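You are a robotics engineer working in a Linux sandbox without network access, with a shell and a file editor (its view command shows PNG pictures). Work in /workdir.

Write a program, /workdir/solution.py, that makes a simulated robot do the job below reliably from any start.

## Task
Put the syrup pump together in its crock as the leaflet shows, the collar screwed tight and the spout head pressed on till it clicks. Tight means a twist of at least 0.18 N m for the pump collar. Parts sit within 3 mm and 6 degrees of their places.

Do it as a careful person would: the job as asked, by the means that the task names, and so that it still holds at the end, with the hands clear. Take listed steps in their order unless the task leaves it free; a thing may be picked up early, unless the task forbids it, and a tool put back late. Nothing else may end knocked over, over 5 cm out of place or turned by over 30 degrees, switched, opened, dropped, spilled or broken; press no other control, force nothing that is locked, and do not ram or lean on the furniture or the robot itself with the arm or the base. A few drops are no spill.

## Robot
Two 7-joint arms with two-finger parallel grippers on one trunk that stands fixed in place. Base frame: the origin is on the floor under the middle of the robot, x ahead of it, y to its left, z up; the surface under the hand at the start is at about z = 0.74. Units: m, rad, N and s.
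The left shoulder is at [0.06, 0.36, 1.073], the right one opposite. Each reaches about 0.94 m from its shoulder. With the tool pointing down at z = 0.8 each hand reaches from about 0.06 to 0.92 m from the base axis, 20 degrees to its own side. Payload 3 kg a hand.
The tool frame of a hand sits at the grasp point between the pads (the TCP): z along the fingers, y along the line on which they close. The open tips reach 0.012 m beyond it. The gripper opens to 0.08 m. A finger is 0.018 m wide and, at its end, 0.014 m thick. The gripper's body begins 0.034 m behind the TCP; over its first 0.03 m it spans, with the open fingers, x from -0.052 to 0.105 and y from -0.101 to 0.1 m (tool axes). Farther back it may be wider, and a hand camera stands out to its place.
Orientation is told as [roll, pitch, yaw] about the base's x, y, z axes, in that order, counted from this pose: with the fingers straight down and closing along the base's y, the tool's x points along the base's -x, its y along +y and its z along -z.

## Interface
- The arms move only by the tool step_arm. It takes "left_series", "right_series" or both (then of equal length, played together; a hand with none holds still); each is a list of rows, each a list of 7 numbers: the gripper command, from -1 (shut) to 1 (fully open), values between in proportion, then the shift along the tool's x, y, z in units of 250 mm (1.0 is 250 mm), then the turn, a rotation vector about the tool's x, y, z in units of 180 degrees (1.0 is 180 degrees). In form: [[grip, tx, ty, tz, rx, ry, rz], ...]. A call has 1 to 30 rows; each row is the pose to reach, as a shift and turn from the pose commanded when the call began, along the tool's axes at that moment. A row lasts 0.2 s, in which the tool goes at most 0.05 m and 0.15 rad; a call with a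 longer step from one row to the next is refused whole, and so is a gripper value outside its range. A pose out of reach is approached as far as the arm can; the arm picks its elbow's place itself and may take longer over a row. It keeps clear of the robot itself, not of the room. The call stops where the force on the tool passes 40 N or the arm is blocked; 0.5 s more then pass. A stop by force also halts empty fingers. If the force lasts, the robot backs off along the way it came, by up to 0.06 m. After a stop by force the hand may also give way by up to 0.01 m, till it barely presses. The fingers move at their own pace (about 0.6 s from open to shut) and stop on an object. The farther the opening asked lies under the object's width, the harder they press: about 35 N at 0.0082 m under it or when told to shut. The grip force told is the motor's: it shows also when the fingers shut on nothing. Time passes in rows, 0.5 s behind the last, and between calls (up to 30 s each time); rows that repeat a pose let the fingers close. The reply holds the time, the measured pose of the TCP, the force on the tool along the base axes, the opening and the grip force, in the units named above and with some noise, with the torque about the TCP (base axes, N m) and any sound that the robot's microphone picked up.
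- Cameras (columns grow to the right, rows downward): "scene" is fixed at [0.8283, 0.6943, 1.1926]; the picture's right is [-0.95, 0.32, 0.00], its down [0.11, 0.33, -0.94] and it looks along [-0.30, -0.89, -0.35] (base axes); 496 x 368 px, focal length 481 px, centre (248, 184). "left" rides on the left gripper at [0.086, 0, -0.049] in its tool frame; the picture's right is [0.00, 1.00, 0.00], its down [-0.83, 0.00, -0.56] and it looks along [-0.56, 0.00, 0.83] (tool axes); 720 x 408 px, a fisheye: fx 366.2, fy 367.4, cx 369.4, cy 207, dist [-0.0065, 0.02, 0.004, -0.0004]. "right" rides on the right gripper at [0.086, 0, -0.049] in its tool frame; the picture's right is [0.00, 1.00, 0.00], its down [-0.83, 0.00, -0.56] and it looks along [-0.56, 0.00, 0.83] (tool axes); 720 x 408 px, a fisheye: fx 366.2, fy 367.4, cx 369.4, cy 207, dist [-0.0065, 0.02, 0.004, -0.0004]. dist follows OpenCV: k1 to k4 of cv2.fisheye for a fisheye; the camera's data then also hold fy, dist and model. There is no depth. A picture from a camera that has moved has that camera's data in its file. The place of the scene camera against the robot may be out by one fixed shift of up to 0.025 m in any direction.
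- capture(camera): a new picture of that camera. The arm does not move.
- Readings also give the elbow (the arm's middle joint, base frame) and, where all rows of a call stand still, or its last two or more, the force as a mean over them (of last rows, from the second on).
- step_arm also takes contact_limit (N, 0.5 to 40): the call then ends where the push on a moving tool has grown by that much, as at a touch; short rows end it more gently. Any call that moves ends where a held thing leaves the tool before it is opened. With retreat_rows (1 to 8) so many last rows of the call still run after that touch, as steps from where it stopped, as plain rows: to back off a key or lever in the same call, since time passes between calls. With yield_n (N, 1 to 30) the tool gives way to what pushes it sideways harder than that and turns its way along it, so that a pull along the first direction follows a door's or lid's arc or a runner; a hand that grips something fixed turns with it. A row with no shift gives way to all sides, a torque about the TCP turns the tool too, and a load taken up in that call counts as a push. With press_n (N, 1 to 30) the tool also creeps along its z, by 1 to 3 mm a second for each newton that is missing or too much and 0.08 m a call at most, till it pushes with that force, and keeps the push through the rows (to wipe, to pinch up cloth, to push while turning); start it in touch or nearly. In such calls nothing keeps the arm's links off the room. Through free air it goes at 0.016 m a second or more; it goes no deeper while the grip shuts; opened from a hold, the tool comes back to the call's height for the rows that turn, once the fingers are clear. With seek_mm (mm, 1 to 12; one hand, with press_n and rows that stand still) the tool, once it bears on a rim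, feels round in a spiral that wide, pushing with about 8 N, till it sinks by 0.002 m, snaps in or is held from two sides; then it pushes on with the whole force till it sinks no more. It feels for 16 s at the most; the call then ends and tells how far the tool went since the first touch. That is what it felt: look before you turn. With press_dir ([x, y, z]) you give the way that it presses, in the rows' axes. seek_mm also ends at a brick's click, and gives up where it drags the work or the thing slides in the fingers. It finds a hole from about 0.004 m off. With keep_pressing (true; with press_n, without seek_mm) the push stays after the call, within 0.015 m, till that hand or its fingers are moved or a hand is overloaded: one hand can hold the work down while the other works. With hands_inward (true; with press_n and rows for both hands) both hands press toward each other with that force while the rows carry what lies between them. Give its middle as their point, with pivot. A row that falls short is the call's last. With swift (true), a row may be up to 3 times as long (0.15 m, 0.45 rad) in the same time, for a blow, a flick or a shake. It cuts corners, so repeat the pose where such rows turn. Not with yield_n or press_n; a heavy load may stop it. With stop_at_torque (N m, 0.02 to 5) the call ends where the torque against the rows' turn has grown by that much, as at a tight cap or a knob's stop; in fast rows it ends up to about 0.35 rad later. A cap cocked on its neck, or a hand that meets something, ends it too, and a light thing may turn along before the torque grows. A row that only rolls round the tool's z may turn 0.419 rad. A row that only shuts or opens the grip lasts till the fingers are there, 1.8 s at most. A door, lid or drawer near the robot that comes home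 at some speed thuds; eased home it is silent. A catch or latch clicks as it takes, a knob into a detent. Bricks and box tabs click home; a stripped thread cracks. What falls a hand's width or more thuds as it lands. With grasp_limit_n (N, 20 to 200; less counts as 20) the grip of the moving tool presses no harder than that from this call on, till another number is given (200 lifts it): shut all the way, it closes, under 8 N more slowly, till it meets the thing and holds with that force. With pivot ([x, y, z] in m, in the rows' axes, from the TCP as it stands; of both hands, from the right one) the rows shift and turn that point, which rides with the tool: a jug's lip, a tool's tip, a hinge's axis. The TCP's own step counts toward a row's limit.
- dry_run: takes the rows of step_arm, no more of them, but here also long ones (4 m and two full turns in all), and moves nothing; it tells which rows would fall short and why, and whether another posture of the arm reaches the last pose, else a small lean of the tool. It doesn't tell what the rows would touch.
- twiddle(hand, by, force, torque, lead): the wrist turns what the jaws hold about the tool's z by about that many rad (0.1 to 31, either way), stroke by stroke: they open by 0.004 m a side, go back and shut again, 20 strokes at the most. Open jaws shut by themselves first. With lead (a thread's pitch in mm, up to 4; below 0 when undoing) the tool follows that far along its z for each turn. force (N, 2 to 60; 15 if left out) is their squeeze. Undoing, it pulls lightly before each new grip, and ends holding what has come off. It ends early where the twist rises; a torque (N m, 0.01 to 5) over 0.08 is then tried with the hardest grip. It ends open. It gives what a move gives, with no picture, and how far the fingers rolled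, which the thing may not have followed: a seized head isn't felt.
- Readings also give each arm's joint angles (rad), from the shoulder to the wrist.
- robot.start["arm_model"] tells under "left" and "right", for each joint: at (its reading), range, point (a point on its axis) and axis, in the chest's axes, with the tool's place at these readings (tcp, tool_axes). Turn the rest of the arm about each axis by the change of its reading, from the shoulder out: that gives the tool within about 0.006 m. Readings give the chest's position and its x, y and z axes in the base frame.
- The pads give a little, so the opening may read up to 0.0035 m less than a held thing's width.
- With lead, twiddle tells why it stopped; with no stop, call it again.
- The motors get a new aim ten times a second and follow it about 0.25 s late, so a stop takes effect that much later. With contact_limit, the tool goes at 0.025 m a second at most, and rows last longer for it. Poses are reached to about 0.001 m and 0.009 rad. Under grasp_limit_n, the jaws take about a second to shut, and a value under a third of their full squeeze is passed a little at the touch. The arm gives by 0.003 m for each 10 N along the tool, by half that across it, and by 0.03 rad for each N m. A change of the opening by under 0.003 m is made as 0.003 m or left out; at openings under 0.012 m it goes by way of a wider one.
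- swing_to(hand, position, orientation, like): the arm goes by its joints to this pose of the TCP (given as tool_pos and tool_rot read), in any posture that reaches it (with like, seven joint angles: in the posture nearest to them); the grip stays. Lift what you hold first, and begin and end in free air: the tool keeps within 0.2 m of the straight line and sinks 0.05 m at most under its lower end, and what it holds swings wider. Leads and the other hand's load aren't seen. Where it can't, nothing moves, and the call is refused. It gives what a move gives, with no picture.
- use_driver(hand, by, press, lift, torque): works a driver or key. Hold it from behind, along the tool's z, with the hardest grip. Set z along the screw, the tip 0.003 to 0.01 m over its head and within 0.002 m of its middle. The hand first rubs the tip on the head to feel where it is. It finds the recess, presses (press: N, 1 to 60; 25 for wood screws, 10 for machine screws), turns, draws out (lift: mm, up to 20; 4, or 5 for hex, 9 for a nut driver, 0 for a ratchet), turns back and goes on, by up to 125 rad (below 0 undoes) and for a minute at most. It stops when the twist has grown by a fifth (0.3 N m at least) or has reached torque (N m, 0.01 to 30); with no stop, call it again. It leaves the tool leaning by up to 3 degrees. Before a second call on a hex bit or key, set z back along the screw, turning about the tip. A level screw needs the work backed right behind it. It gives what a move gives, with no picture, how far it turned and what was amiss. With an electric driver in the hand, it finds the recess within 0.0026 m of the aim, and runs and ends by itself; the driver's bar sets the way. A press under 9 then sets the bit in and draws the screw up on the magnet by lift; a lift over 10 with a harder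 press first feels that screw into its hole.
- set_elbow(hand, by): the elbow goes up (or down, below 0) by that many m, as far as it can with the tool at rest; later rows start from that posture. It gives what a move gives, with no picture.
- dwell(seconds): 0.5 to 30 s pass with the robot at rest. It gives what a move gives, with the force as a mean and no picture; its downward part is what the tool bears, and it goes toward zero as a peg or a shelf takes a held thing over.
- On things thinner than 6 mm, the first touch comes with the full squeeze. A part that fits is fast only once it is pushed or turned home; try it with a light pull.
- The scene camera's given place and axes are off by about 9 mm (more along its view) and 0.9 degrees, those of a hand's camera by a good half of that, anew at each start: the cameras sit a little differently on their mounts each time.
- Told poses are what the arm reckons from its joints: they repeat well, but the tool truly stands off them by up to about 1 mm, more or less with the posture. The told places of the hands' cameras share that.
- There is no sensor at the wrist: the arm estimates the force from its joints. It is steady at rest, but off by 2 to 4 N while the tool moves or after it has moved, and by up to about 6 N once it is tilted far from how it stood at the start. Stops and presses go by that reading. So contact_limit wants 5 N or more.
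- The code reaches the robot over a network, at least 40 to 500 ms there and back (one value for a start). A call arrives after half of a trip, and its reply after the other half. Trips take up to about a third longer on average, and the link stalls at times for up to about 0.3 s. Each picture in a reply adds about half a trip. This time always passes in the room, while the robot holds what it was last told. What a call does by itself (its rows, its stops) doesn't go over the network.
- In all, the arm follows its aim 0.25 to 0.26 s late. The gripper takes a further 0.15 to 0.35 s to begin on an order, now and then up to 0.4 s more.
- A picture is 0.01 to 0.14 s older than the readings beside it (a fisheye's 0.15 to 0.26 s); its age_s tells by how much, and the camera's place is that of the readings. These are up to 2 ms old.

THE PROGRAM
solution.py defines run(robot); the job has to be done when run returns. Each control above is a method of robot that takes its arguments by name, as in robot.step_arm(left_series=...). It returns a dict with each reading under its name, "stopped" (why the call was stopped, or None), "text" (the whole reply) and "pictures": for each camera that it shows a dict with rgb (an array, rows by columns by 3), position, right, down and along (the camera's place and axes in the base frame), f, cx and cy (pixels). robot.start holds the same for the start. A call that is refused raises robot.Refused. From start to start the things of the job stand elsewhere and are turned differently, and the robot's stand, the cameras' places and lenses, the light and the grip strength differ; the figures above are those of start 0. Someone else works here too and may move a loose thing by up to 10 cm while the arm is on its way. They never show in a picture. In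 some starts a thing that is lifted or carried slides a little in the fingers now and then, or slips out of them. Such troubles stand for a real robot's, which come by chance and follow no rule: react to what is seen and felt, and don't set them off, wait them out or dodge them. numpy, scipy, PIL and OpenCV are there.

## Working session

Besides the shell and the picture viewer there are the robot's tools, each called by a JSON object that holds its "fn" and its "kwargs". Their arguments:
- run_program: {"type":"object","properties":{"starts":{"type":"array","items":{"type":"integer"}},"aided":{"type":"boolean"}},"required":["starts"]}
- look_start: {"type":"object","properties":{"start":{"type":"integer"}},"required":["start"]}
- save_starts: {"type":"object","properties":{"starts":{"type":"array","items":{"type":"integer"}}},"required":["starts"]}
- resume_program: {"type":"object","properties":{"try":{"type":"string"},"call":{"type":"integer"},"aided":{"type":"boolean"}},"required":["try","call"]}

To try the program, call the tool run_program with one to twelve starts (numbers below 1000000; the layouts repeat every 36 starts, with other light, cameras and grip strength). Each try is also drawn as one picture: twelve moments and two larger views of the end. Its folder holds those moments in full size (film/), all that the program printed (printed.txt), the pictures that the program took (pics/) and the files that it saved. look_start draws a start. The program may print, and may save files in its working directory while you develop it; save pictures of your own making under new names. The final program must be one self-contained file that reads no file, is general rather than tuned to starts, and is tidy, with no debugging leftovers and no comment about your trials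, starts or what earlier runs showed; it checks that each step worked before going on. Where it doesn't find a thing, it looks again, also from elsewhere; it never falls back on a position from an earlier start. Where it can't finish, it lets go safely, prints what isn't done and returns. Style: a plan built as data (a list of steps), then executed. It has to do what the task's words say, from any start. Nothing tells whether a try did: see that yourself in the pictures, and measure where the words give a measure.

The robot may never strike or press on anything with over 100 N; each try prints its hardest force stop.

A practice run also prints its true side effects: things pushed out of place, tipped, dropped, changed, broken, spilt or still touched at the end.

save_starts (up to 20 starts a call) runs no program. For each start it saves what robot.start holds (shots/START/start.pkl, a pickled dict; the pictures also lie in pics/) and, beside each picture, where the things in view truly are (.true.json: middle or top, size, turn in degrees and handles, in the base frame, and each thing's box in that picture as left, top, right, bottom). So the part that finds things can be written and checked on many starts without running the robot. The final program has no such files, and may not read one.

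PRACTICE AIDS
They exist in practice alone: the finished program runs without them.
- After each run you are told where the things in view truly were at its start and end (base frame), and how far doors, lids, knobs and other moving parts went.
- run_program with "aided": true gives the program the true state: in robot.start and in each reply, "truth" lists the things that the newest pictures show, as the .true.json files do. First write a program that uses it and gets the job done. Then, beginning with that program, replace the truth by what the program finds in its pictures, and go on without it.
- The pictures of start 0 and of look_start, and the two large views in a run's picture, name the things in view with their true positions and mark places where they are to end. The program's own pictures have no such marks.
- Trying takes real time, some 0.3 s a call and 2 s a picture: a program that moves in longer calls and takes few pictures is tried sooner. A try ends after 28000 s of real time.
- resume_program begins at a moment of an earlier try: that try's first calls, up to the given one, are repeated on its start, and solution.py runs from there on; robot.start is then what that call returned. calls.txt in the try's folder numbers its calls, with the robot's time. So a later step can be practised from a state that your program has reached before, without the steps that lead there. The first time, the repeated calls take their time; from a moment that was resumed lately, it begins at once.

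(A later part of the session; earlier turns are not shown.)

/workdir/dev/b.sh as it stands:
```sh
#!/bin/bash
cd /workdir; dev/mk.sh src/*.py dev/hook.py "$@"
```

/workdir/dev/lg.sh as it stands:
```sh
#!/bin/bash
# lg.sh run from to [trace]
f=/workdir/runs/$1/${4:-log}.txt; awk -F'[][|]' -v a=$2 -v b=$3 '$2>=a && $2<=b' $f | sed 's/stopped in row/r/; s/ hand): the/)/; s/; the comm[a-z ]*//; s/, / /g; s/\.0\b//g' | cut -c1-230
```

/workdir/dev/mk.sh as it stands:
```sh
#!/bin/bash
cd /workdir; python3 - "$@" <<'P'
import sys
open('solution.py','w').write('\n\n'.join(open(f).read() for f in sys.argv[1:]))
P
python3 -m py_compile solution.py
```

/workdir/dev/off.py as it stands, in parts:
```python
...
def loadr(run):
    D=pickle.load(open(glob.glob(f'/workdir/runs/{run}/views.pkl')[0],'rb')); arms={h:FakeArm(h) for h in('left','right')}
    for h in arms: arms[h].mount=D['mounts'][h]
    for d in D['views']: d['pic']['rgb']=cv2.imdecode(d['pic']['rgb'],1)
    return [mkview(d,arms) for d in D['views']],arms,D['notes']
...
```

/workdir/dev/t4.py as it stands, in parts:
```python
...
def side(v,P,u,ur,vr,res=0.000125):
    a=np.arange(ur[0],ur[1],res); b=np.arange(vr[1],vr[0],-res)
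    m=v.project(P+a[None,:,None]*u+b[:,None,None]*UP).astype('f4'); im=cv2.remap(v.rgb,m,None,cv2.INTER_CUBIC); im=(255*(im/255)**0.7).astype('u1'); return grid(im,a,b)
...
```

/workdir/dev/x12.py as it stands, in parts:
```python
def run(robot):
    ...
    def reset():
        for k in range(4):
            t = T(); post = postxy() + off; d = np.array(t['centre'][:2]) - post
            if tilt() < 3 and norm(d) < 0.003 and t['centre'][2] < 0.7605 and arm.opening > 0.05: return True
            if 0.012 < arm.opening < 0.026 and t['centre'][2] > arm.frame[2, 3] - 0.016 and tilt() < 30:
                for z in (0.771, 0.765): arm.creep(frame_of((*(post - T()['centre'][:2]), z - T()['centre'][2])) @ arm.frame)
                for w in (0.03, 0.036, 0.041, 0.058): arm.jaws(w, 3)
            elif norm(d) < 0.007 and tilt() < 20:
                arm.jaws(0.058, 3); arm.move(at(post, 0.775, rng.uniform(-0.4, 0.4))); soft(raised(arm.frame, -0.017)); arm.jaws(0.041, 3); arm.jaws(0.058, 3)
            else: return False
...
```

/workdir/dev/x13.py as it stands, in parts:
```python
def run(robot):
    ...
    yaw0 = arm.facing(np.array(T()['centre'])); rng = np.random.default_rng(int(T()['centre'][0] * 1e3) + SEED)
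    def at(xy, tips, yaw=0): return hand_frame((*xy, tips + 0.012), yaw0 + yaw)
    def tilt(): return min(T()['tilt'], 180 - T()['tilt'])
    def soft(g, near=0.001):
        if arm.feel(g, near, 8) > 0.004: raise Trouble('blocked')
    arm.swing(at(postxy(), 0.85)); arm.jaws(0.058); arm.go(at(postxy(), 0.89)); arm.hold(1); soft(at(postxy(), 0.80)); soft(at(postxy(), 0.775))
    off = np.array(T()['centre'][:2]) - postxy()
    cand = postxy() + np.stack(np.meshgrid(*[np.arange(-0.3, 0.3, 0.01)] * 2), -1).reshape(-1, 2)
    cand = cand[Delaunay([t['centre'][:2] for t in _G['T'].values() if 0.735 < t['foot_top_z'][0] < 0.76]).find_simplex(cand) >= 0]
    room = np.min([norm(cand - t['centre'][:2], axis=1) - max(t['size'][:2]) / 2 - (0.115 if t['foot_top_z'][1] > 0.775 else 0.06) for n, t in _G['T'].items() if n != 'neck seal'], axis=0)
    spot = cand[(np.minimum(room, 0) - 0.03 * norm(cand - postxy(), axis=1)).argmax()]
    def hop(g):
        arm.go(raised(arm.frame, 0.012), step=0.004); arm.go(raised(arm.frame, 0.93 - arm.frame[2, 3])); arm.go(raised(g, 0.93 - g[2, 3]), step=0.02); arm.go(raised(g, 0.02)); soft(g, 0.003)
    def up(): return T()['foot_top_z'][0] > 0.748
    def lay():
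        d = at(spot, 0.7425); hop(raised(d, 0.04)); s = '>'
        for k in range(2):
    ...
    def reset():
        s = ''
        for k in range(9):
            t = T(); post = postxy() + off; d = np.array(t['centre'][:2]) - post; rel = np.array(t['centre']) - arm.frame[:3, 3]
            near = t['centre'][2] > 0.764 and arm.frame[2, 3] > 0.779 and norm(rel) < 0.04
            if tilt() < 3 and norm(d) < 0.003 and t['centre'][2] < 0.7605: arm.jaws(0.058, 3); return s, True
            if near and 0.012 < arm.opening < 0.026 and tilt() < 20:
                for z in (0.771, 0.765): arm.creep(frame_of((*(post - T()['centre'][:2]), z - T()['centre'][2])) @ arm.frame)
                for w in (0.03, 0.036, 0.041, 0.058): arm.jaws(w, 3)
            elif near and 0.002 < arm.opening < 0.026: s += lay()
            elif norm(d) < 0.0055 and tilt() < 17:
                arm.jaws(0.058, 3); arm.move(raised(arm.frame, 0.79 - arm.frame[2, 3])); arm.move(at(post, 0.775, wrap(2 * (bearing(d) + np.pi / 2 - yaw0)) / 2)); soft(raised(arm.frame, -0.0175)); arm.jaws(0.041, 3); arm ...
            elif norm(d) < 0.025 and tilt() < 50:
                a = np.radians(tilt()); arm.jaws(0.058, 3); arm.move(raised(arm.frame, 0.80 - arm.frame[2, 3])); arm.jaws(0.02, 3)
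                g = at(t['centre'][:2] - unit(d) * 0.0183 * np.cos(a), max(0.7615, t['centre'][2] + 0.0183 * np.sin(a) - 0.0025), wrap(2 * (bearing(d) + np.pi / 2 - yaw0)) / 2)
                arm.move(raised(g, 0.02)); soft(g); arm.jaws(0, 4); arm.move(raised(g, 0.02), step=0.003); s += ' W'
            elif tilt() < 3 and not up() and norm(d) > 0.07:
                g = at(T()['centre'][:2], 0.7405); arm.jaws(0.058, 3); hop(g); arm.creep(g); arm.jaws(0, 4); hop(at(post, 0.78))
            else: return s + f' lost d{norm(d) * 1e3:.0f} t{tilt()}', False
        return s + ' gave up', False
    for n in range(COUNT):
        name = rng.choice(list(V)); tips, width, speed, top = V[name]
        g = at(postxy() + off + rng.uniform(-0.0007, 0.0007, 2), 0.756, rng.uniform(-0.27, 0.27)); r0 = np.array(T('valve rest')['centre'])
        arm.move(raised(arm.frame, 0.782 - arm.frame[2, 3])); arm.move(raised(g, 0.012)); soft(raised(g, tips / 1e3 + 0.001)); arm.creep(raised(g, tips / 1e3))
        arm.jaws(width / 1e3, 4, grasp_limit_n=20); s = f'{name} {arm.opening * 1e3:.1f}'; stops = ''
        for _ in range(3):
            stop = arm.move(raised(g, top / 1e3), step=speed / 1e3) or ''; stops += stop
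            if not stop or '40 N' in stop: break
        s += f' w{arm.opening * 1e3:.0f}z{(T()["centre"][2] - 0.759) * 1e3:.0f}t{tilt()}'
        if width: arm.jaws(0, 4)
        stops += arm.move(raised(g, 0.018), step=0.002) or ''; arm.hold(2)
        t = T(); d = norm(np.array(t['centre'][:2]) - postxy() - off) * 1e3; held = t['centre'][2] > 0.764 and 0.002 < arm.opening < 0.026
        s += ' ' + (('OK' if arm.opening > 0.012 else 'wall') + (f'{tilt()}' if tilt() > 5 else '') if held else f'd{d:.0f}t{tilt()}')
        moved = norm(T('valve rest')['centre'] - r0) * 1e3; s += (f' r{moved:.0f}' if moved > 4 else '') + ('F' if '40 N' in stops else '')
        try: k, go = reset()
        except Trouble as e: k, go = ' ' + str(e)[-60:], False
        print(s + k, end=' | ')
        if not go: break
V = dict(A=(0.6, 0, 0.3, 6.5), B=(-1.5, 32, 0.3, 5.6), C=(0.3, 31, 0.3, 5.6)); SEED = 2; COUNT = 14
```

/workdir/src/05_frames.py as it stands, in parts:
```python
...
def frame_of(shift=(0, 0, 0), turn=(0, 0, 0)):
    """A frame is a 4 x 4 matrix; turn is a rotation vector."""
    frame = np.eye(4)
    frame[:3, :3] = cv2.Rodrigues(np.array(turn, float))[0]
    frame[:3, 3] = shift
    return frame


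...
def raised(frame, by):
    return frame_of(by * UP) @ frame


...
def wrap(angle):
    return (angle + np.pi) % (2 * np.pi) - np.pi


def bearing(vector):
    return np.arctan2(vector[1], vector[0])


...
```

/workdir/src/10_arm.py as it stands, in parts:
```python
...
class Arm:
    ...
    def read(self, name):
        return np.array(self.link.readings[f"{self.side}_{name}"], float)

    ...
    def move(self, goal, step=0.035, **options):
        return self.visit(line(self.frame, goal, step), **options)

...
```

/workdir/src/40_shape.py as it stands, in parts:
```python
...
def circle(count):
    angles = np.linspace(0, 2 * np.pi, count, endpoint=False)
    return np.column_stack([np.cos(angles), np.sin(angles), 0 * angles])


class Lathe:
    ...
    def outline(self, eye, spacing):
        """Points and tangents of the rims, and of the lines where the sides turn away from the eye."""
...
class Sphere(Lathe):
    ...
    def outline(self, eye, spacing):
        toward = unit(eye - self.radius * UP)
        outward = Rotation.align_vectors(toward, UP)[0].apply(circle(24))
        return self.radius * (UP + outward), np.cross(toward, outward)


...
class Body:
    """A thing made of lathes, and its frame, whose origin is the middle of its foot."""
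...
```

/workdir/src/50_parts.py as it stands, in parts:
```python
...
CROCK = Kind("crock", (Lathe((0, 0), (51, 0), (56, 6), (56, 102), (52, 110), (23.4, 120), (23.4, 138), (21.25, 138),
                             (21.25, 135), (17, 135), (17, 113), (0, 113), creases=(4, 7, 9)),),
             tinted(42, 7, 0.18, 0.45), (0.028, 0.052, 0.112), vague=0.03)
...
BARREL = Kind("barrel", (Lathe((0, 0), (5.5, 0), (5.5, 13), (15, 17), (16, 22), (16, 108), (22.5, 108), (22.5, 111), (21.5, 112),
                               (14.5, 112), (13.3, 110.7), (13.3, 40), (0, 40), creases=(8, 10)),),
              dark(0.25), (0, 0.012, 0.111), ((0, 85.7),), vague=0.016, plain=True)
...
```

{"fn": "run_program", "kwargs": {"starts": [34,30,12,25], "aided": true}}

```text
start 34: the program ran to its end; ended at 139 s after 89 calls; force stops 0; side effects: none; picture: runs/060_start34/film.png
truly, at the start (base frame, m): neck seal middle [0.598, 0.171, 0.759], turned -121.0 degrees; pump barrel middle [0.76, 0.267, 0.796], turned 28.0 degrees; valve ball middle [0.558, -0.11, 0.748], turned -96.0 degrees; pump spring middle [0.501, 0.048, 0.765], turned 101.0 degrees; pump plunger middle [0.831, 0.207, 0.779], turned 115.0 degrees; portion ring middle [0.48, -0.023, 0.747], turned -1.0 degrees; pump collar middle [0.483, -0.248, 0.752], turned -87.0 degrees; spout head middle [0.431, -0.101, 0.755], turned 166.0 degrees; syrup pump leaflet middle [0.769, -0.247, 0.873], turned -149.0 degrees; syrup crock middle [0.601, -0.035, 0.809], turned -135.0 degrees; valve rest middle [0.615, 0.199, 0.75], turned -121.0 degrees
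truly, at the end (base frame, m): neck seal middle [0.56, 0.183, 0.743], turned 113.0 degrees; pump barrel middle [0.76, 0.267, 0.796], turned 28.0 degrees; valve ball middle [0.558, -0.11, 0.748], turned -96.0 degrees; pump spring middle [0.501, 0.048, 0.765], turned 101.0 degrees; pump plunger middle [0.831, 0.207, 0.779], turned 115.0 degrees; portion ring middle [0.48, -0.023, 0.747], turned -1.0 degrees; pump collar middle [0.483, -0.248, 0.752], turned -87.0 degrees; spout head middle [0.431, -0.101, 0.755], turned 166.0 degrees; valve rest middle [0.637, 0.205, 0.75], turned -128.0 degrees; drying block middle [0.778, 0.118, 0.765], turned -134.0 degrees; syrup crock middle [0.601, -0.035, 0.809], turned -135.0 degrees; teal muesli card middle [0.868, 0.426, 0.771], turned -135.0 degrees; orange granola card middle [0.837, 0.457, 0.771], turned -135.0 degrees; card holder middle [0.852, 0.442, 0.751], turned -135.0 degrees; hopper seal middle [0.936, 0.359, 0.747], turned -135.0 degrees; syrup pump leaflet middle [0.769, -0.247, 0.873], turned -149.0 degrees
A 39.7 w18z5t1 OK | A 39.7 w18z6t0 OK | B 39.7 w40z0t1 d1t0 | A 39.7 w0z-16t0 d57t0 r25 lost d57 t0 |

start 30: the program ran to its end; ended at 114 s after 67 calls; force stops 2, the hardest at 40 N; side effects: sy seal is still touched; picture: runs/060_start30/film.png
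truly, at the start (base frame, m): neck seal middle [0.71, 0.212, 0.759], turned -112.0 degrees; pump barrel middle [0.904, 0.172, 0.796], turned 108.0 degrees; valve ball middle [0.575, 0.216, 0.748], turned -39.0 degrees; pump spring middle [0.525, 0.09, 0.765], turned 117.0 degrees; pump plunger middle [0.824, 0.364, 0.779], turned -17.0 degrees; portion ring middle [0.627, 0.165, 0.747], turned 151.0 degrees; pump collar middle [0.524, -0.137, 0.752], turned -167.0 degrees; spout head middle [0.535, -0.015, 0.755], turned -163.0 degrees; syrup crock middle [0.672, 0.035, 0.809], turned -135.0 degrees; valve rest middle [0.722, 0.242, 0.75], turned -112.0 degrees; syrup pump leaflet middle [0.865, -0.174, 0.873], turned -121.0 degrees
truly, at the end (base frame, m): neck seal middle [0.873, 0.293, 0.915], turned -97.0 degrees; pump barrel middle [0.904, 0.172, 0.796], turned 108.0 degrees; valve ball middle [0.575, 0.216, 0.748], turned -39.0 degrees; pump spring middle [0.525, 0.09, 0.765], turned 117.0 degrees; pump plunger middle [0.824, 0.364, 0.779], turned -17.0 degrees; portion ring middle [0.627, 0.165, 0.747], turned 151.0 degrees; pump collar middle [0.524, -0.137, 0.752], turned -167.0 degrees; spout head middle [0.535, -0.015, 0.755], turned -163.0 degrees; drying block middle [0.835, 0.149, 0.765], turned -121.0 degrees; valve rest middle [0.72, 0.241, 0.75], turned -115.0 degrees; hopper seal middle [1.007, 0.43, 0.747], turned -135.0 degrees; teal muesli card middle [0.938, 0.497, 0.771], turned -135.0 degrees; orange granola card middle [0.907, 0.528, 0.771], turned -135.0 degrees; card holder middle [0.923, 0.513, 0.751], turned -135.0 degrees; hopper lid middle [1.12, 0.376, 0.754], turned -135.0 degrees; syrup crock middle [0.672, 0.035, 0.809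], turned -135.0 degrees
A 38.6 w18z6t0 OK | B 39.8 w40z0t1 d5t0F the left arm stopped: it fell short |

start 12: the program ran to its end; ended at 668 s after 448 calls; force stops 0; side effects: none; picture: runs/060_start12/film.png
truly, at the start (base frame, m): neck seal middle [0.728, 0.192, 0.759], turned -137.0 degrees; pump barrel middle [0.873, 0.232, 0.796], turned -58.0 degrees; valve ball middle [0.504, 0.158, 0.748], turned 0.0 degrees; pump spring middle [0.599, 0.229, 0.765], turned 91.0 degrees; pump plunger middle [0.593, 0.095, 0.779], turned 145.0 degrees; portion ring middle [0.539, 0.108, 0.747], turned 120.0 degrees; pump collar middle [0.528, -0.1, 0.752], turned 102.0 degrees; spout head middle [0.578, -0.154, 0.755], turned 135.0 degrees; syrup pump leaflet middle [0.741, -0.224, 0.873], turned -140.0 degrees; syrup crock middle [0.636, 0.0, 0.809], turned -135.0 degrees; valve rest middle [0.752, 0.214, 0.75], turned -137.0 degrees
truly, at the end (base frame, m): neck seal middle [0.732, 0.2, 0.759], turned 173.0 degrees; pump barrel middle [0.873, 0.232, 0.796], turned -58.0 degrees; valve ball middle [0.504, 0.158, 0.748], turned 0.0 degrees; pump spring middle [0.599, 0.229, 0.765], turned 91.0 degrees; pump plunger middle [0.593, 0.095, 0.779], turned 145.0 degrees; portion ring middle [0.539, 0.108, 0.747], turned 120.0 degrees; pump collar middle [0.528, -0.1, 0.752], turned 102.0 degrees; spout head middle [0.578, -0.154, 0.755], turned 135.0 degrees; valve rest middle [0.76, 0.217, 0.75], turned -149.0 degrees; drying block middle [0.795, 0.131, 0.765], turned -135.0 degrees; syrup crock middle [0.636, 0.0, 0.809], turned -135.0 degrees; hopper seal middle [0.972, 0.395, 0.747], turned -135.0 degrees; card holder middle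 [0.887, 0.477, 0.751], turned -135.0 degrees; hopper lid middle [1.085, 0.341, 0.754], turned -135.0 degrees; wheel housing middle [1.037, 0.46, 0.77], turned -135.0 degrees; syrup pump leaflet middle [0.741, -0.224, 0.873], turned -140.0 degrees
B 39.8 w36z2t1 OK | A 38.7 w20z5t1 OK | B 39.0 w31z4t3 OK r4 | B 39.3 w39z2t1 d12t13 r4 W> | C 39.3 w31z-1t29 wall22> | C 39.5 w31z4t3 OK | C 39.8 w31z5t2 OK | B 38.5 w38z2t1 d1t0 | A 39.5 w6z1t27 wall27> | B 39.0 w34z4t11 d13t28 W> | C 39.3 w31z4t4 OK | A 38.7 w18z6t0 OK | B 38.7 w38z2t1 OK | C 39.5 w31z4t2 OK |

start 25: the program ran to its end; ended at 237 s after 148 calls; force stops 2, the hardest at 76 N; side effects: sy seal is still touched; picture: runs/060_start25/film.png
truly, at the start (base frame, m): neck seal middle [0.426, 0.176, 0.759], turned -102.0 degrees; pump barrel middle [0.723, 0.215, 0.796], turned 56.0 degrees; valve ball middle [0.55, -0.06, 0.748], turned 60.0 degrees; pump spring middle [0.473, 0.031, 0.765], turned 114.0 degrees; pump plunger middle [0.584, -0.137, 0.779], turned 25.0 degrees; portion ring middle [0.447, -0.028, 0.747], turned 71.0 degrees; pump collar middle [0.688, -0.08, 0.752], turned 31.0 degrees; spout head middle [0.445, -0.115, 0.755], turned 65.0 degrees; drying block middle [0.62, 0.255, 0.765], turned -90.0 degrees; syrup crock middle [0.6, 0.05, 0.809], turned -90.0 degrees; valve rest middle [0.433, 0.207, 0.75], turned -102.0 degrees; hopper seal middle [0.558, 0.566, 0.747], turned -90.0 degrees; teal muesli card middle [0.462, 0.565, 0.771], turned -90.0 degrees; orange granola card middle [0.418, 0.565, 0.771], turned -90.0 degrees
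truly, at the end (base frame, m): neck seal middle [0.431, 0.166, 0.822], turned -42.0 degrees; pump barrel middle [0.723, 0.215, 0.796], turned 56.0 degrees; valve ball middle [0.55, -0.06, 0.748], turned 60.0 degrees; pump spring middle [0.473, 0.031, 0.765], turned 114.0 degrees; pump plunger middle [0.584, -0.137, 0.779], turned 25.0 degrees; portion ring middle [0.447, -0.028, 0.747], turned 71.0 degrees; pump collar middle [0.688, -0.08, 0.752], turned 31.0 degrees; spout head middle [0.445, -0.115, 0.755], turned 65.0 degrees; valve rest middle [0.438, 0.196, 0.75], turned -100.0 degrees; syrup crock middle [0.6, 0.05, 0.809], turned -90.0 degrees; drying block middle [0.62, 0.255, 0.765], turned -90.0 degrees; orange granola card middle [0.418, 0.565, 0.771], turned -90.0 degrees; teal muesli card middle [0.462, 0.565, 0.771], turned -90.0 degrees; card holder middle [0.44, 0.565, 0.751], turned -90.0 degrees; hopper seal middle [0.558, 0.566, 0.747], turned -90.0 degrees
A 39.0 w18z6t0 OK | B 49.8 w31z5t1 OK | C 39.3 w30z-1t32 wall31 r12> | A 39.7 w19z5t0 OKF | A 39.0 w30z19t36 d11t36 r11 W lost d2 t90 |
```

```bash
cd /workdir && grep -n -B3 -A2 "40 N\|passed" runs/060_start25/trace.txt | cut -c1-200; echo; grep -n -B3 -A2 "40 N\|passed" runs/060_start30/trace.txt | cut -c1-200; grep -i "force" runs/060_start25/calls.txt runs/060_start25/printed.txt | head
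```

```text
39-[43|69.2] step_arm 1  l [0.4247, 0.1749, 0.768] [0.002, -0.002, -0.757] [-1.4, -0.3, 4.0] 0.0578 0.1 Mz 0.06  
40-[44|70.0] step_arm 1  l [0.4255, 0.1755, 0.7682] [0.003, -0.004, -0.757] [-2.7, -1.5, 6.8] 0.0576 0.1 Mz 0.0  
41-[45|70.9] step_arm 1  l [0.4254, 0.1753, 0.7682] [0.005, 0.002, -0.756] [-1.3, 0.6, 9.6] 0.0579 0.1 Mz 0.01  
42:[46|73.2] step_arm 4 grasp_limit_n=20 l [0.426, 0.1755, 0.7681] [0.011, 0.009, -0.763] [0.9, 0.6, -0.2] 0.0498 0.4 Mz 0.08 stopped in row 1 (left hand): the force on the tool passed i 
43-[47|76.6] step_arm 19  l [0.4248, 0.1747, 0.7719] [0.0, 0.005, -0.764] [-0.5, 0.4, 1.9] 0.0307 0.4 Mz -0.06 stopped in row 14 (left hand): the held thing left the tool; 
44-[48|79.2] step_arm 6  l [0.4254, 0.1758, 0.7747] [0.002, 0.0, -0.758] [-0.5, -0.6, 0.2] 0.0306 0.7 Mz -0.12  
--
110-[114|182.4] step_arm 1  l [0.4321, 0.167, 0.769] [0.005, -0.005, -1.042] [-0.9, 0.2, -0.8] 0.0583 0.0 Mz 0.01  
111-[115|183.3] step_arm 1  l [0.4321, 0.1669, 0.7682] [0.001, 0.004, -1.04] [-4.2, 3.3, 9.4] 0.0582 0.0 Mz 0.09  
112-[116|185.9] step_arm 4 grasp_limit_n=20 l [0.4323, 0.1674, 0.7683] [0.004, 0.004, -1.042] [-1.0, 0.9, -0.4] 0.0397 20.9 Mz 0.03  
113:[117|189.4] step_arm 21  l [0.4326, 0.167, 0.7734] [-0.002, -0.002, -1.042] [0.1, -0.6, 0.3] 0.0186 17.6 Mz 0.09 stopped in row 15 (left hand): the force on the tool passed  
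114-[118|191.4] step_arm 7  l [0.4324, 0.1673, 0.7855] [0.0, -0.002, -1.042] [-0.2, -0.2, -2.0] 0.0179 19.4 Mz -0.1  
115-[119|192.4] step_arm 2  l [0.4323, 0.1673, 0.7854] [0.0, -0.002, -1.042] [-0.2, -0.2, -1.9] 0.0179 20.0 Mz -0.08  

42-[46|74.8] step_arm 4 grasp_limit_n=20 l [0.7084, 0.2095, 0.768] [0.002, -0.007, -0.904] [-0.4, 1.6, 12.8] 0.0398 18.2 Mz 0.11  
43-[47|79.3] step_arm 19  l [0.7059, 0.2103, 0.7682] [-0.011, 0.009, -0.908] [-1.5, 1.2, 2.6] 0.0396 16.8 Mz 0.13  
44-[48|80.8] step_arm 4  l [0.706, 0.2104, 0.7682] [-0.01, 0.009, -0.906] [-1.4, 1.0, 1.8] 0.0396 17.1 Mz 0.14  
45:[49|82.7] step_arm 9  l [0.7072, 0.2087, 0.779] [-0.009, -0.002, -0.9] [0.2, -0.2, 1.9] 0.0066 0.1 Mz -0.01 stopped in row 7 (left hand): the force on the tool passed i 
46-[50|83.8] step_arm 2  l [0.7075, 0.2094, 0.7791] [-0.002, 0.003, -0.9] [-0.4, -1.0, 3.0] 0.0 2.2 Mz 0.02  
47:[51|85.0] step_arm 3  l [0.7082, 0.2097, 0.7786] [-0.003, 0.003, -0.9] [-0.7, 0.7, 0.7] 0.0272 0.0 Mz 0.15 stopped in row 1 (left hand): the force on the tool passed i 
48-[52|86.4] step_arm 1  l [0.7077, 0.2097, 0.7905] [-0.003, 0.003, -0.9] [0.6, 2.3, 0.0] 0.0584 0.0 Mz -0.03  
49-[53|87.9] step_arm 4  l [0.7079, 0.2131, 0.7873] [-0.003, -0.005, -0.529] [-0.8, 3.1, 2.7] 0.0584 0.1 Mz 0.03  
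```

```bash
cd /workdir && python3 - <<'EOF'
s=open('dev/x13.py').read()
s=s.replace("cand = cand[Delaunay","cand = cand[norm(cand - arm.shoulder[:2], axis=1) < 0.68]\n    cand = cand[Delaunay")
s=s.replace("    def hop(g):","    def side(spread=0.27): return wrap(2 * (np.radians(T('valve rest')['yaw']) - yaw0)) / 2 + rng.uniform(-spread, spread)\n    def hop(g):")
s=s.replace("0.756, rng.uniform(-0.27, 0.27))","0.756, side())")
s=s.replace("norm(d) > 0.07:\n                g = at(T()['centre'][:2], 0.7405);","norm(d) > 0.045:\n                g = at(T()['centre'][:2], 0.7405, wrap(2 * (bearing(d) - yaw0)) / 2 * (norm(d) < 0.08));")
s=s.replace("hop(at(post, 0.78))","hop(at(post, 0.78, side()))")
s=s.replace("soft(raised(arm.frame, -0.0175))","soft(raised(arm.frame, -0.017))")
s=s.replace("arm.move(raised(g, 0.012)); soft(raised(g, tips / 1e3 + 0.001))","arm.move(raised(g, 0.014)); soft(raised(g, tips / 1e3 + 0.001))")
s=s[:s.index("V = dict")]+"V = dict(A=(0.6, 0, 0.3, 6.5), B=(-1.5, 32, 0.3, 5.6), C=(0.3, 31, 0.3, 5.6), D=(0.3, 27, 0.3, 5.6), E=(0.3, 35, 0.3, 5.4)); SEED = 3; COUNT = 20\n"
s=s.replace("        try: k, go = reset()","        if '40 N' in stops or 'passed' in stops: open('stops.txt', 'a').write(name + stops + '\\n'); s += 'F'\n        try: k, go = reset()")
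open('dev/x13.py','w').write(s)
EOF
dev/b.sh dev/x13.py
```

```text
(no output)
```

{"fn": "run_program", "kwargs": {"starts": [34,30,12,25,21], "aided": true}}

```text
start 34: the program ran to its end; ended at 56 s after 29 calls; force stops 0; side effects: none; picture: runs/061_start34/film.png
truly, at the start (base frame, m): neck seal middle [0.598, 0.171, 0.759], turned -121.0 degrees; pump barrel middle [0.76, 0.267, 0.796], turned 28.0 degrees; valve ball middle [0.558, -0.11, 0.748], turned -96.0 degrees; pump spring middle [0.501, 0.048, 0.765], turned 101.0 degrees; pump plunger middle [0.831, 0.207, 0.779], turned 115.0 degrees; portion ring middle [0.48, -0.023, 0.747], turned -1.0 degrees; pump collar middle [0.483, -0.248, 0.752], turned -87.0 degrees; spout head middle [0.431, -0.101, 0.755], turned 166.0 degrees; syrup pump leaflet middle [0.769, -0.247, 0.873], turned -149.0 degrees; syrup crock middle [0.601, -0.035, 0.809], turned -135.0 degrees; valve rest middle [0.615, 0.199, 0.75], turned -121.0 degrees
truly, at the end (base frame, m): neck seal middle [0.61, 0.119, 0.746], turned 37.0 degrees; pump barrel middle [0.76, 0.267, 0.796], turned 28.0 degrees; valve ball middle [0.558, -0.11, 0.748], turned -96.0 degrees; pump spring middle [0.501, 0.048, 0.765], turned 101.0 degrees; pump plunger middle [0.831, 0.207, 0.779], turned 115.0 degrees; portion ring middle [0.48, -0.023, 0.747], turned -1.0 degrees; pump collar middle [0.483, -0.248, 0.752], turned -87.0 degrees; spout head middle [0.431, -0.101, 0.755], turned 166.0 degrees; valve rest middle [0.617, 0.199, 0.75], turned -125.0 degrees; drying block middle [0.778, 0.118, 0.765], turned -134.0 degrees; syrup crock middle [0.601, -0.035, 0.809], turned -135.0 degrees; teal muesli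 card middle [0.868, 0.426, 0.771], turned -135.0 degrees; orange granola card middle [0.837, 0.457, 0.771], turned -135.0 degrees; card holder middle [0.852, 0.442, 0.751], turned -135.0 degrees; hopper seal middle [0.936, 0.359, 0.747], turned -135.0 degrees; syrup pump leaflet middle [0.769, -0.247, 0.873], turned -149.0 degrees
B 39.4 w31z-13t9 d55t9 lost d55 t9 |

start 30: the program ran to its end; ended at 129 s after 73 calls; force stops 0; side effects: sy ball is still touched; picture: runs/061_start30/film.png
truly, at the start (base frame, m): neck seal middle [0.71, 0.212, 0.759], turned -112.0 degrees; pump barrel middle [0.904, 0.172, 0.796], turned 108.0 degrees; valve ball middle [0.575, 0.216, 0.748], turned -39.0 degrees; pump spring middle [0.525, 0.09, 0.765], turned 117.0 degrees; pump plunger middle [0.824, 0.364, 0.779], turned -17.0 degrees; portion ring middle [0.627, 0.165, 0.747], turned 151.0 degrees; pump collar middle [0.524, -0.137, 0.752], turned -167.0 degrees; spout head middle [0.535, -0.015, 0.755], turned -163.0 degrees; syrup crock middle [0.672, 0.035, 0.809], turned -135.0 degrees; valve rest middle [0.722, 0.242, 0.75], turned -112.0 degrees; syrup pump leaflet middle [0.865, -0.174, 0.873], turned -121.0 degrees
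truly, at the end (base frame, m): neck seal middle [0.604, 0.234, 0.743], turned -43.0 degrees; pump barrel middle [0.904, 0.172, 0.796], turned 108.0 degrees; valve ball middle [0.575, 0.216, 0.748], turned -40.0 degrees; pump spring middle [0.525, 0.09, 0.765], turned 117.0 degrees; pump plunger middle [0.824, 0.364, 0.779], turned -17.0 degrees; portion ring middle [0.627, 0.165, 0.747], turned 151.0 degrees; pump collar middle [0.524, -0.137, 0.752], turned -167.0 degrees; spout head middle [0.535, -0.015, 0.755], turned -163.0 degrees; valve rest middle [0.727, 0.241, 0.75], turned -114.0 degrees; syrup crock middle [0.672, 0.035, 0.809], turned -135.0 degrees; drying block middle [0.835, 0.149, 0.765], turned -121.0 degrees; orange granola card middle [0.907, 0.528, 0.771], turned -135.0 degrees; card holder middle [0.923, 0.513, 0.751], turned -135.0 degrees; teal muesli card middle [0.938, 0.497, 0.771], turned -135.0 degrees; hopper seal middle [1.007, 0.43, 0.747], turned -135.0 degrees
C 38.8 w30z5t1 OK | B 39.6 w30z0t33 wall33 blocked |

start 12: the program ran to its end; ended at 767 s after 495 calls; force stops 2, the hardest at 40 N; side effects: none; picture: runs/061_start12/film.png
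truly, at the start (base frame, m): neck seal middle [0.728, 0.192, 0.759], turned -137.0 degrees; pump barrel middle [0.873, 0.232, 0.796], turned -58.0 degrees; valve ball middle [0.504, 0.158, 0.748], turned 0.0 degrees; pump spring middle [0.599, 0.229, 0.765], turned 91.0 degrees; pump plunger middle [0.593, 0.095, 0.779], turned 145.0 degrees; portion ring middle [0.539, 0.108, 0.747], turned 120.0 degrees; pump collar middle [0.528, -0.1, 0.752], turned 102.0 degrees; spout head middle [0.578, -0.154, 0.755], turned 135.0 degrees; syrup pump leaflet middle [0.741, -0.224, 0.873], turned -140.0 degrees; syrup crock middle [0.636, 0.0, 0.809], turned -135.0 degrees; valve rest middle [0.752, 0.214, 0.75], turned -137.0 degrees
truly, at the end (base frame, m): neck seal middle [0.749, 0.192, 0.76], turned 128.0 degrees; pump barrel middle [0.873, 0.232, 0.796], turned -58.0 degrees; valve ball middle [0.504, 0.158, 0.748], turned 0.0 degrees; pump spring middle [0.599, 0.226, 0.765], turned 92.0 degrees; pump plunger middle [0.593, 0.095, 0.779], turned 145.0 degrees; portion ring middle [0.539, 0.108, 0.747], turned 120.0 degrees; pump collar middle [0.528, -0.1, 0.752], turned 102.0 degrees; spout head middle [0.578, -0.154, 0.755], turned 135.0 degrees; valve rest middle [0.777, 0.214, 0.75], turned -138.0 degrees; drying block middle [0.796, 0.131, 0.765], turned -135.0 degrees; syrup crock middle [0.636, 0.0, 0.809], turned -135.0 degrees; hopper seal middle [0.972, 0.395, 0.747], turned -135.0 degrees; card holder middle [0.887, 0.477, 0.751], turned -135.0 degrees; orange granola card middle [0.872, 0.493, 0.771], turned -135.0 degrees; hopper lid middle [1.085, 0.341, 0.754], turned -135.0 degrees; wheel housing middle [1.037, 0.46, 0.77], turned -135.0 degrees
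D 39.5 w26z5t1 OK | B 39.8 w31z5t2 OK | E 38.7 w38z4t15 d8t23 r6 W> | B 39.8 w31z5t1 OK | D 38.5 w27z-1t29 wall37> | A 39.0 w18z6t1 OK | C 38.7 w30z4t3 OK | B 39.5 w38z4t12 d17t30 W W> | D 39.8 w27z3t12 wall33 r5> | B 39.8 w32z4t3 OK | E 39.0 w35z4t1 OK | D 39.3 w26z5t0 OK gave up |

start 25: the program ran to its end; ended at 461 s after 291 calls; force stops 2, the hardest at 40 N; side effects: none; picture: runs/061_start25/film.png
truly, at the start (base frame, m): neck seal middle [0.426, 0.176, 0.759], turned -102.0 degrees; pump barrel middle [0.723, 0.215, 0.796], turned 56.0 degrees; valve ball middle [0.55, -0.06, 0.748], turned 60.0 degrees; pump spring middle [0.473, 0.031, 0.765], turned 114.0 degrees; pump plunger middle [0.584, -0.137, 0.779], turned 25.0 degrees; portion ring middle [0.447, -0.028, 0.747], turned 71.0 degrees; pump collar middle [0.688, -0.08, 0.752], turned 31.0 degrees; spout head middle [0.445, -0.115, 0.755], turned 65.0 degrees; drying block middle [0.62, 0.255, 0.765], turned -90.0 degrees; syrup crock middle [0.6, 0.05, 0.809], turned -90.0 degrees; valve rest middle [0.433, 0.207, 0.75], turned -102.0 degrees; hopper seal middle [0.558, 0.566, 0.747], turned -90.0 degrees; teal muesli card middle [0.462, 0.565, 0.771], turned -90.0 degrees; orange granola card middle [0.418, 0.565, 0.771], turned -90.0 degrees
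truly, at the end (base frame, m): neck seal middle [0.453, 0.166, 0.76], turned -149.0 degrees; pump barrel middle [0.723, 0.215, 0.796], turned 56.0 degrees; valve ball middle [0.55, -0.06, 0.748], turned 60.0 degrees; pump spring middle [0.473, 0.031, 0.765], turned 114.0 degrees; pump plunger middle [0.584, -0.137, 0.779], turned 25.0 degrees; portion ring middle [0.447, -0.028, 0.747], turned 71.0 degrees; pump collar middle [0.688, -0.08, 0.752], turned 31.0 degrees; spout head middle [0.445, -0.115, 0.755], turned 65.0 degrees; valve rest middle [0.45, 0.196, 0.75], turned -81.0 degrees; syrup crock middle [0.6, 0.05, 0.809], turned -90.0 degrees; drying block middle [0.62, 0.255, 0.765], turned -90.0 degrees; teal muesli card middle [0.462, 0.565, 0.771], turned -90.0 degrees; card holder middle [0.44, 0.565, 0.751], turned -90.0 degrees; orange granola card middle [0.418, 0.565, 0.771], turned -90.0 degrees; hopper seal middle [0.558, 0.566, 0.747], turned -90.0 degrees
A 38.7 w18z5t1 OK | C 38.6 w31z5t2 OK | D 39.0 w27z5t0 OK | A 39.6 w18z5t2 OK | D 39.0 w27z5t0 OK | C 39.6 w38z4t16 d18t34 W> | E 38.9 w38z3t6 d1t0 | D 39.6 w28z5t2 OKFF | C 38.7 w30z4t7 OK6 r6 gave up |

start 21: the program ran to its end; ended at 399 s after 236 calls; force stops 4, the hardest at 186 N; side effects: none; picture: runs/061_start21/film.png
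truly, at the start (base frame, m): neck seal middle [0.308, 0.182, 0.759], turned -114.0 degrees; pump barrel middle [0.373, 0.385, 0.796], turned 112.0 degrees; valve ball middle [0.302, 0.037, 0.748], turned 74.0 degrees; pump spring middle [0.346, 0.038, 0.765], turned -100.0 degrees; pump plunger middle [0.6, 0.021, 0.779], turned 159.0 degrees; portion ring middle [0.607, -0.064, 0.747], turned 100.0 degrees; pump collar middle [0.544, -0.167, 0.752], turned -106.0 degrees; spout head middle [0.434, -0.166, 0.755], turned -99.0 degrees; drying block middle [0.52, 0.255, 0.765], turned -90.0 degrees; syrup crock middle [0.5, 0.05, 0.809], turned -90.0 degrees; syrup pump leaflet middle [0.793, 0.047, 0.873], turned -90.0 degrees; valve rest middle [0.321, 0.212, 0.75], turned -114.0 degrees; hopper seal middle [0.458, 0.566, 0.747], turned -90.0 degrees; teal muesli card middle [0.362, 0.565, 0.771], turned -90.0 degrees; hopper lid middle [0.576, 0.608, 0.754], turned -90.0 degrees
truly, at the end (base frame, m): neck seal middle [0.466, 0.452, 0.743], turned -71.0 degrees; pump barrel middle [0.394, 0.388, 0.781], turned 129.0 degrees; valve ball middle [0.302, 0.037, 0.748], turned 74.0 degrees; pump spring middle [0.346, 0.038, 0.765], turned -100.0 degrees; pump plunger middle [0.6, 0.021, 0.779], turned 159.0 degrees; portion ring middle [0.607, -0.064, 0.747], turned 100.0 degrees; pump collar middle [0.544, -0.167, 0.752], turned -106.0 degrees; spout head middle [0.434, -0.166, 0.755], turned -99.0 degrees; hopper seal middle [0.458, 0.566, 0.747], turned -90.0 degrees; teal muesli card middle [0.362, 0.565, 0.771], turned -90.0 degrees; card holder middle [0.34, 0.565, 0.751], turned -90.0 degrees; orange granola card middle [0.318, 0.565, 0.771], turned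 -90.0 degrees; drying block middle [0.52, 0.255, 0.765], turned -90.0 degrees; hopper lid middle [0.576, 0.608, 0.754], turned -90.0 degrees; wheel housing middle [0.458, 0.658, 0.77], turned -90.0 degrees; wheel knob middle [0.35, 0.678, 0.75], turned -90.0 degrees
B 39.5 w38z3t9 d21t35 W> | A 38.8 w18z5t2 OKF W> | B 39.1 w31z5t5 OK | A 39.5 w22z-1t32 d21t32 r6FF  after the stop); the commanded pose is now the measured one |
```

```bash
cd /workdir && cat runs/061_start*/stops.txt | cut -c1-400; grep -n "passed" runs/061_start21/trace.txt | cut -c1-220; tail -14 runs/061_start21/trace.txt | cut -c1-200; grep -c . runs/061_start21/calls.txt; ls runs/061_start21
```

```text
Astopped in row 13 (left hand): the force on the tool passed its limit at 68 N (the readings are from after the stop); the commanded pose is now the measured one
Astopped in row 16 (left hand): the force on the tool passed its limit at 40 N (the readings are from after the stop); the commanded pose is now the measured onestopped in row 1 (left hand): the force on the tool passed its limit at 40 N (the readings are from after the stop); the commanded pose is now the measured one
Dstopped in row 15 (left hand): the force on the tool passed its limit at 40 N (the readings are from after the stop); the commanded pose is now the measured one
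76:[80|139.5] step_arm 21  l [0.3073, 0.1839, 0.7731] [0.0, 0.003, -2.231] [0.5, 2.4, 4.8] 0.022 2.7 Mz 0.05 stopped in row 13 (left hand): the force on the tool passed  
207:[211|351.6] step_arm 21  l [0.315, 0.1942, 0.7731] [-0.002, 0.0, -1.925] [1.0, 0.6, 0.2] 0.0217 0.0 Mz 0.0 stopped in row 16 (left hand): the force on the tool passed  
208:[212|352.2] step_arm 7  l [0.3148, 0.1944, 0.7732] [0.002, -0.002, -1.927] [0.7, 0.4, -1.4] 0.0179 0.1 Mz 0.02 stopped in row 1 (left hand): the force on the tool passed i 
232:[236|398.7] step_arm 5  l [0.468, 0.4513, 0.8153] [-0.014, -0.005, -1.122] [0.7, 0.4, -0.1] 0.0578 0.3 Mz 0.14 stopped in row 5 (left hand): the force on the tool passed i 
[223|370.9] step_arm 4  l [0.3152, 0.1947, 0.9315] [0.0, 0.003, -1.932] [0.0, 1.6, -0.5] 0.0065 19.0 Mz 0.03  
[224|374.7] step_arm 16  l [0.4883, 0.4631, 0.9289] [0.0, -0.005, -1.124] [-0.4, -0.1, -1.6] 0.0065 19.5 Mz -0.03  
[225|376.1] step_arm 4  l [0.4879, 0.4628, 0.8139] [0.0, 0.0, -1.122] [-0.1, 0.2, -0.7] 0.0065 18.8 Mz 0.09  
[226|378.7] step_arm 10 contact_limit=8 l [0.4875, 0.4631, 0.7947] [-0.002, 0.0, -1.122] [-0.1, 0.4, -0.4] 0.0065 19.1 Mz 0.11  
[227|383.4] step_arm 21 contact_limit=8 l [0.4884, 0.4628, 0.7548] [-0.002, 0.0, -1.122] [0.4, 1.2, -0.4] 0.0049 19.6 Mz 0.06  
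[228|385.4] step_arm 3  l [0.4884, 0.4629, 0.7547] [-0.002, 0.0, -1.122] [0.2, 0.9, -0.3] 0.0198 0.1 Mz 0.06  
[229|387.6] step_arm 8  l [0.4879, 0.4627, 0.7546] [-0.002, 0.0, -1.122] [0.5, 1.3, -1.8] 0.0198 0.1 Mz -0.02  
[230|390.4] step_arm 11  l [0.4881, 0.4626, 0.8045] [-0.002, 0.0, -1.122] [0.8, 1.0, -2.0] 0.0198 0.2 Mz -0.05  
[231|391.4] step_arm 2  l [0.4883, 0.4627, 0.8045] [-0.002, 0.0, -1.122] [0.8, 1.1, -1.8] 0.0198 0.0 Mz -0.04  
[232|393.1] step_arm 3  l [0.4882, 0.4627, 0.8045] [-0.002, 0.0, -1.122] [0.6, 1.0, -1.7] 0.0578 0.1 Mz -0.04  
[233|394.5] step_arm 4  l [0.4889, 0.4633, 0.8165] [-0.002, 0.0, -1.122] [0.0, 1.0, -1.4] 0.0578 0.2 Mz -0.12  
[234|395.9] step_arm 4  l [0.4882, 0.4626, 0.9299] [-0.002, -0.002, -1.122] [0.8, 0.7, -1.1] 0.0578 0.1 Mz 0.05  
[235|396.9] step_arm 2  l [0.4657, 0.4517, 0.9303] [0.005, 0.005, -1.122] [0.8, 0.9, -0.6] 0.0578 0.1 Mz 0.02  
[236|398.7] step_arm 5  l [0.468, 0.4513, 0.8153] [-0.014, -0.005, -1.122] [0.7, 0.4, -0.1] 0.0578 0.3 Mz 0.14 stopped in row 5 (left hand): the force on the tool passed i 
236
calls.txt
film
film.png
pics
printed.txt
solution.py
stops.txt
trace.txt
```

```bash
cd /workdir && dev/lg.sh 055_start13 215 275 | cut -c1-190; cat dev/off.py | head -40
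```

```text
[220|321|v37] crock 0.7867 [-0.1 -0.4 0] || T [0.636 -0.071 0.809] tilt 0 yaw -135 z [0.74 0.878] err [0.5 0.1 -0] dyaw -0.5
[220|321|v37] on seat neck seal 0.7135 [-1 -0.3 1.8] [-0.9 -0.1 -134.5] || T [0.636 -0.071 0.88] tilt 0 yaw 7 z [0.877 0.883] err [-0.4 -0.2 -0.2]
[220|321|v37] STEP barrel False
[220|321|v37] grasp barrel push home left 2.255 45.84 45.84
[227|333|v38] confirm barrel 0.5156 [0.8985 0.0337 0.74] || T [0.899 0.033 0.796] tilt 0 yaw -90 z [0.74 0.852] err [-0.5 0.7 0]
[230|341|v39] confirm barrel 0.6237 [0.8987 0.0337 0.74] || T [0.899 0.033 0.796] tilt 0 yaw -90 z [0.74 0.852] err [-0.3 0.7 0]
[237|351|v39] shut barrel 0.044 37.8
[239|352|v40] gripped barrel [0.2 0.4 -0.2] || T [0.899 0.034 0.796] tilt 0 yaw -90 z [0.74 0.852] err [-0.4 0.2 0]
[240|353|v40] MOVED pump barrel [0.899 0.034 0.796] [0.9 0.034 0.801] 0
[241|355|v40] holds barrel 0.044 || T [0.9 0.034 0.802] tilt 0 yaw -90 z [0.746 0.858]
[242|356|v40] carry 1.026 1.026 20
[244|363|v40] holds barrel 0.044 || T [0.635 -0.071 0.963] tilt 1 yaw 149 z [0.907 1.019]
[246|364|v41] in hand 0.5228 [-0.1 0.3 -0.1] [-0.1 0 -0.1] 0.5204 [-0.4 0 -0.7]
[246|364|v41] held barrel || T [0.635 -0.071 0.963] tilt 1 yaw 149 z [0.907 1.019] err [0.8 -0.3 0.3]
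[246|364|v41] crock -0.1679 [-7.8 -8.1 0] || T [0.636 -0.071 0.809] tilt 0 yaw -135 z [0.74 0.878] err [-7.2 -8 -0] dyaw -0.5
[246|364|v41] TROUBLE the crock is not where it was || T [0.635 -0.071 0.963] tilt 1 yaw 149 z [0.907 1.019]
[248|367|v41] carry 1.041 0.9185 20
[259|388|v41] STEP barrel True
[267|400|v43] first look 0.84 [0.6369 -0.0707 0.74]
"""offline harness: execs the src modules, loads saved views"""
import glob,pickle,sys,time
for f in sorted(glob.glob('/workdir/src/[0-6]*.py')): exec(compile(open(f).read(),f,'exec'))
np.set_printoptions(precision=4,suppress=True,linewidth=200)
cv2.setNumThreads(1)
class FakeLink:
    def __init__(s,k=0): s.readings=pickle.load(open(f'/workdir/shots/{k}/start.pkl','rb'))
def FakeArm(side): return Arm(FakeLink(),side)
def mkview(d,arms):
    h=d['hand']; a=arms[h]; p=d['pose'] if 'pose' in d else np.array([*d['pos'],*d['rot']]); a.link.readings.update({h+'_tool_pos':p[:3],h+'_tool_rot':p[3:],h+'_opening':d['w']}); v=View(d['pic'],a); v.tag=d.get('tag'); v.p=p; v.w=d['w']; v.d=d; return v
def load(s):
    D=pickle.load(open(sorted(glob.glob(f'/workdir/runs/*_start{s}/data.pkl'))[-1],'rb')); arms={h:FakeArm(h) for h in('left','right')}
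    return [mkview(d,arms) for d in D['views']],arms,D['T']
STARTS=[2,5,6,7,8,12,13,18,22,24,32,34]
def overlay(view,bodies,size=300,zoom=None,others=()):
    P=np.vstack([b.outline(view,[o for o in (*bodies,*others) if o is not b])[1] for b in bodies])
    if not len(P): return np.zeros((size,size,3),'u1')
    c=(P.min(0)+P.max(0))/2; z=zoom or size/(np.ptp(P,axis=0).max()+16)
    M=np.array([[-z,0,size/2+z*c[0]],[0,-z,size/2+z*c[1]]])
    im=cv2.warpAffine(view.rgb,M,(size,size),flags=cv2.INTER_CUBIC)
    for p in P@M[:,:2].T+M[:,2]: cv2.circle(im,(int(p[0]*16),int(p[1]*16)),14,(255,0,255),-1,cv2.LINE_AA,4)
    return im
def show(ims,n=4,name='a'):
    ims=list(ims); ims+= [np.zeros_like(ims[0])]*(-len(ims)%n)
    cv2.imwrite(f'/workdir/pics/{name}.png',np.vstack([np.hstack(ims[i:i+n]) for i in range(0,len(ims),n)])[...,::-1])
def loadc(s):
    V,arms,T=load(s); M=pickle.load(open('/workdir/dev/mounts.pkl','rb'))[s]
    for h in arms: arms[h].mount=M[0][h]
    return V,arms,T
def tomo(items,rr,zr,res=0.25,nang=72):
    r=np.arange(rr[0],rr[1],res)/1e3; z=np.arange(zr[1],zr[0],-res)/1e3; acc=np.zeros((len(z),len(r))); cnt=acc+1e-3
    an=np.linspace(0,2*np.pi,nang,endpoint=False); U=np.stack([np.cos(an),np.sin(an),0*an],-1); Tn=np.stack([-np.sin(an),np.cos(an),0*an],-1)
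    for v,fr in items:
        P=carry(fr,r[None,:,None,None]*U+z[:,None,None,None]*UP); p=v.project(P); t=unit(v.project(P[::4,::4]+1e-4*Tn@fr[:3,:3].T)-p[::4,::4]); t=np.repeat(np.repeat(t,4,0),4,1)[:len(z),:len(r)]
        n=t[...,::-1]*[1,-1]; g=[np.linalg.norm(sample(v.smooth,p+(k+.5)*n)-sample(v.smooth,p+(k-.5)*n),axis=-1) for k in(-1.5,0,1.5)]
        e=(g[1]-0.5*(g[0]+g[2]))/(np.maximum(np.maximum(g[0],g[2]),g[1])+4*v.grain); ok=v.shows(p); acc+=(e*ok).sum(-1); cnt+=ok.sum(-1)
    return acc/cnt,r*1e3,z*1e3
def tomo_img(a,r,z,zoom=2,peaks=True):
    from scipy.ndimage import maximum_filter
    im=cv2.applyColorMap(np.clip(a/a.max()*255,0,255).astype('u1'),cv2.COLORMAP_INFERNO)[...,::-1]; im=np.ascontiguousarray(cv2.resize(im,None,fx=zoom,fy=zoom))
```

```bash
cd /workdir && sed -n 40,70p dev/off.py; python3 - <<'EOF'
exec(open('/workdir/dev/off.py').read())
V,arms,N=loadr('055_start13')
v=V[41]; c=Body(CROCK.lathes,frame_of((0.636,-0.071,0.74))); b=Body(BARREL.lathes,frame_of((0.635,-0.071,0.907)))
im=v.rgb.copy(); P=c.outline(v,(b,))[1]; print(len(P))
for p in P: cv2.circle(im,(int(p[0]),int(p[1])),2,(255,0,255),-1)
cv2.imwrite('pics/a.png',im[...,::-1])
EOF
```

```text
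    im=cv2.applyColorMap(np.clip(a/a.max()*255,0,255).astype('u1'),cv2.COLORMAP_INFERNO)[...,::-1]; im=np.ascontiguousarray(cv2.resize(im,None,fx=zoom,fy=zoom))
    pk=np.argwhere((a==maximum_filter(a,7))&(a>0.25*a.max())); pk=sorted(pk,key=lambda p:-a[p[0],p[1]])[:10]
    print([(float(round(r[j],2)),float(round(z[i],2)),float(round(a[i,j],2))) for i,j in pk])
    for i,j in pk: cv2.putText(im,f'{r[j]:.1f},{z[i]:.1f}',(int(j*zoom)+4,int(i*zoom)),0,0.38,(0,255,255))
    return im
KN={'syrup crock':CROCK,'neck seal':SEAL,'pump barrel':BARREL,'valve ball':BALL,'pump spring':SPRING,'pump plunger':PLUNGER,'portion ring':RING,'pump collar':COLLAR,'spout head':SPOUT}
def true_body(T,n):
    t=T[n]; P=np.array([*t['centre'][:2],0.756 if n=='neck seal' else 0.74]); d=np.radians(t['yaw']-90)
    if n=='spout head': P=P-0.028*np.array([np.cos(d),np.sin(d),0])
    return Body(KN[n].lathes,frame_of(P,(0,0,d)))
def loadr(run):
    D=pickle.load(open(glob.glob(f'/workdir/runs/{run}/views.pkl')[0],'rb')); arms={h:FakeArm(h) for h in('left','right')}
    for h in arms: arms[h].mount=D['mounts'][h]
    for d in D['views']: d['pic']['rgb']=cv2.imdecode(d['pic']['rgb'],1)
    return [mkview(d,arms) for d in D['views']],arms,D['notes']
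def crop(v,P,size=400,zoom=2.5):
    c=v.project(np.array(P,float)); M=np.array([[-zoom,0,size/2+zoom*c[0]],[0,-zoom,size/2+zoom*c[1]]]); return cv2.warpAffine(v.rgb,M,(size,size),flags=cv2.INTER_CUBIC)
def note(*a,**k): pass
0
```

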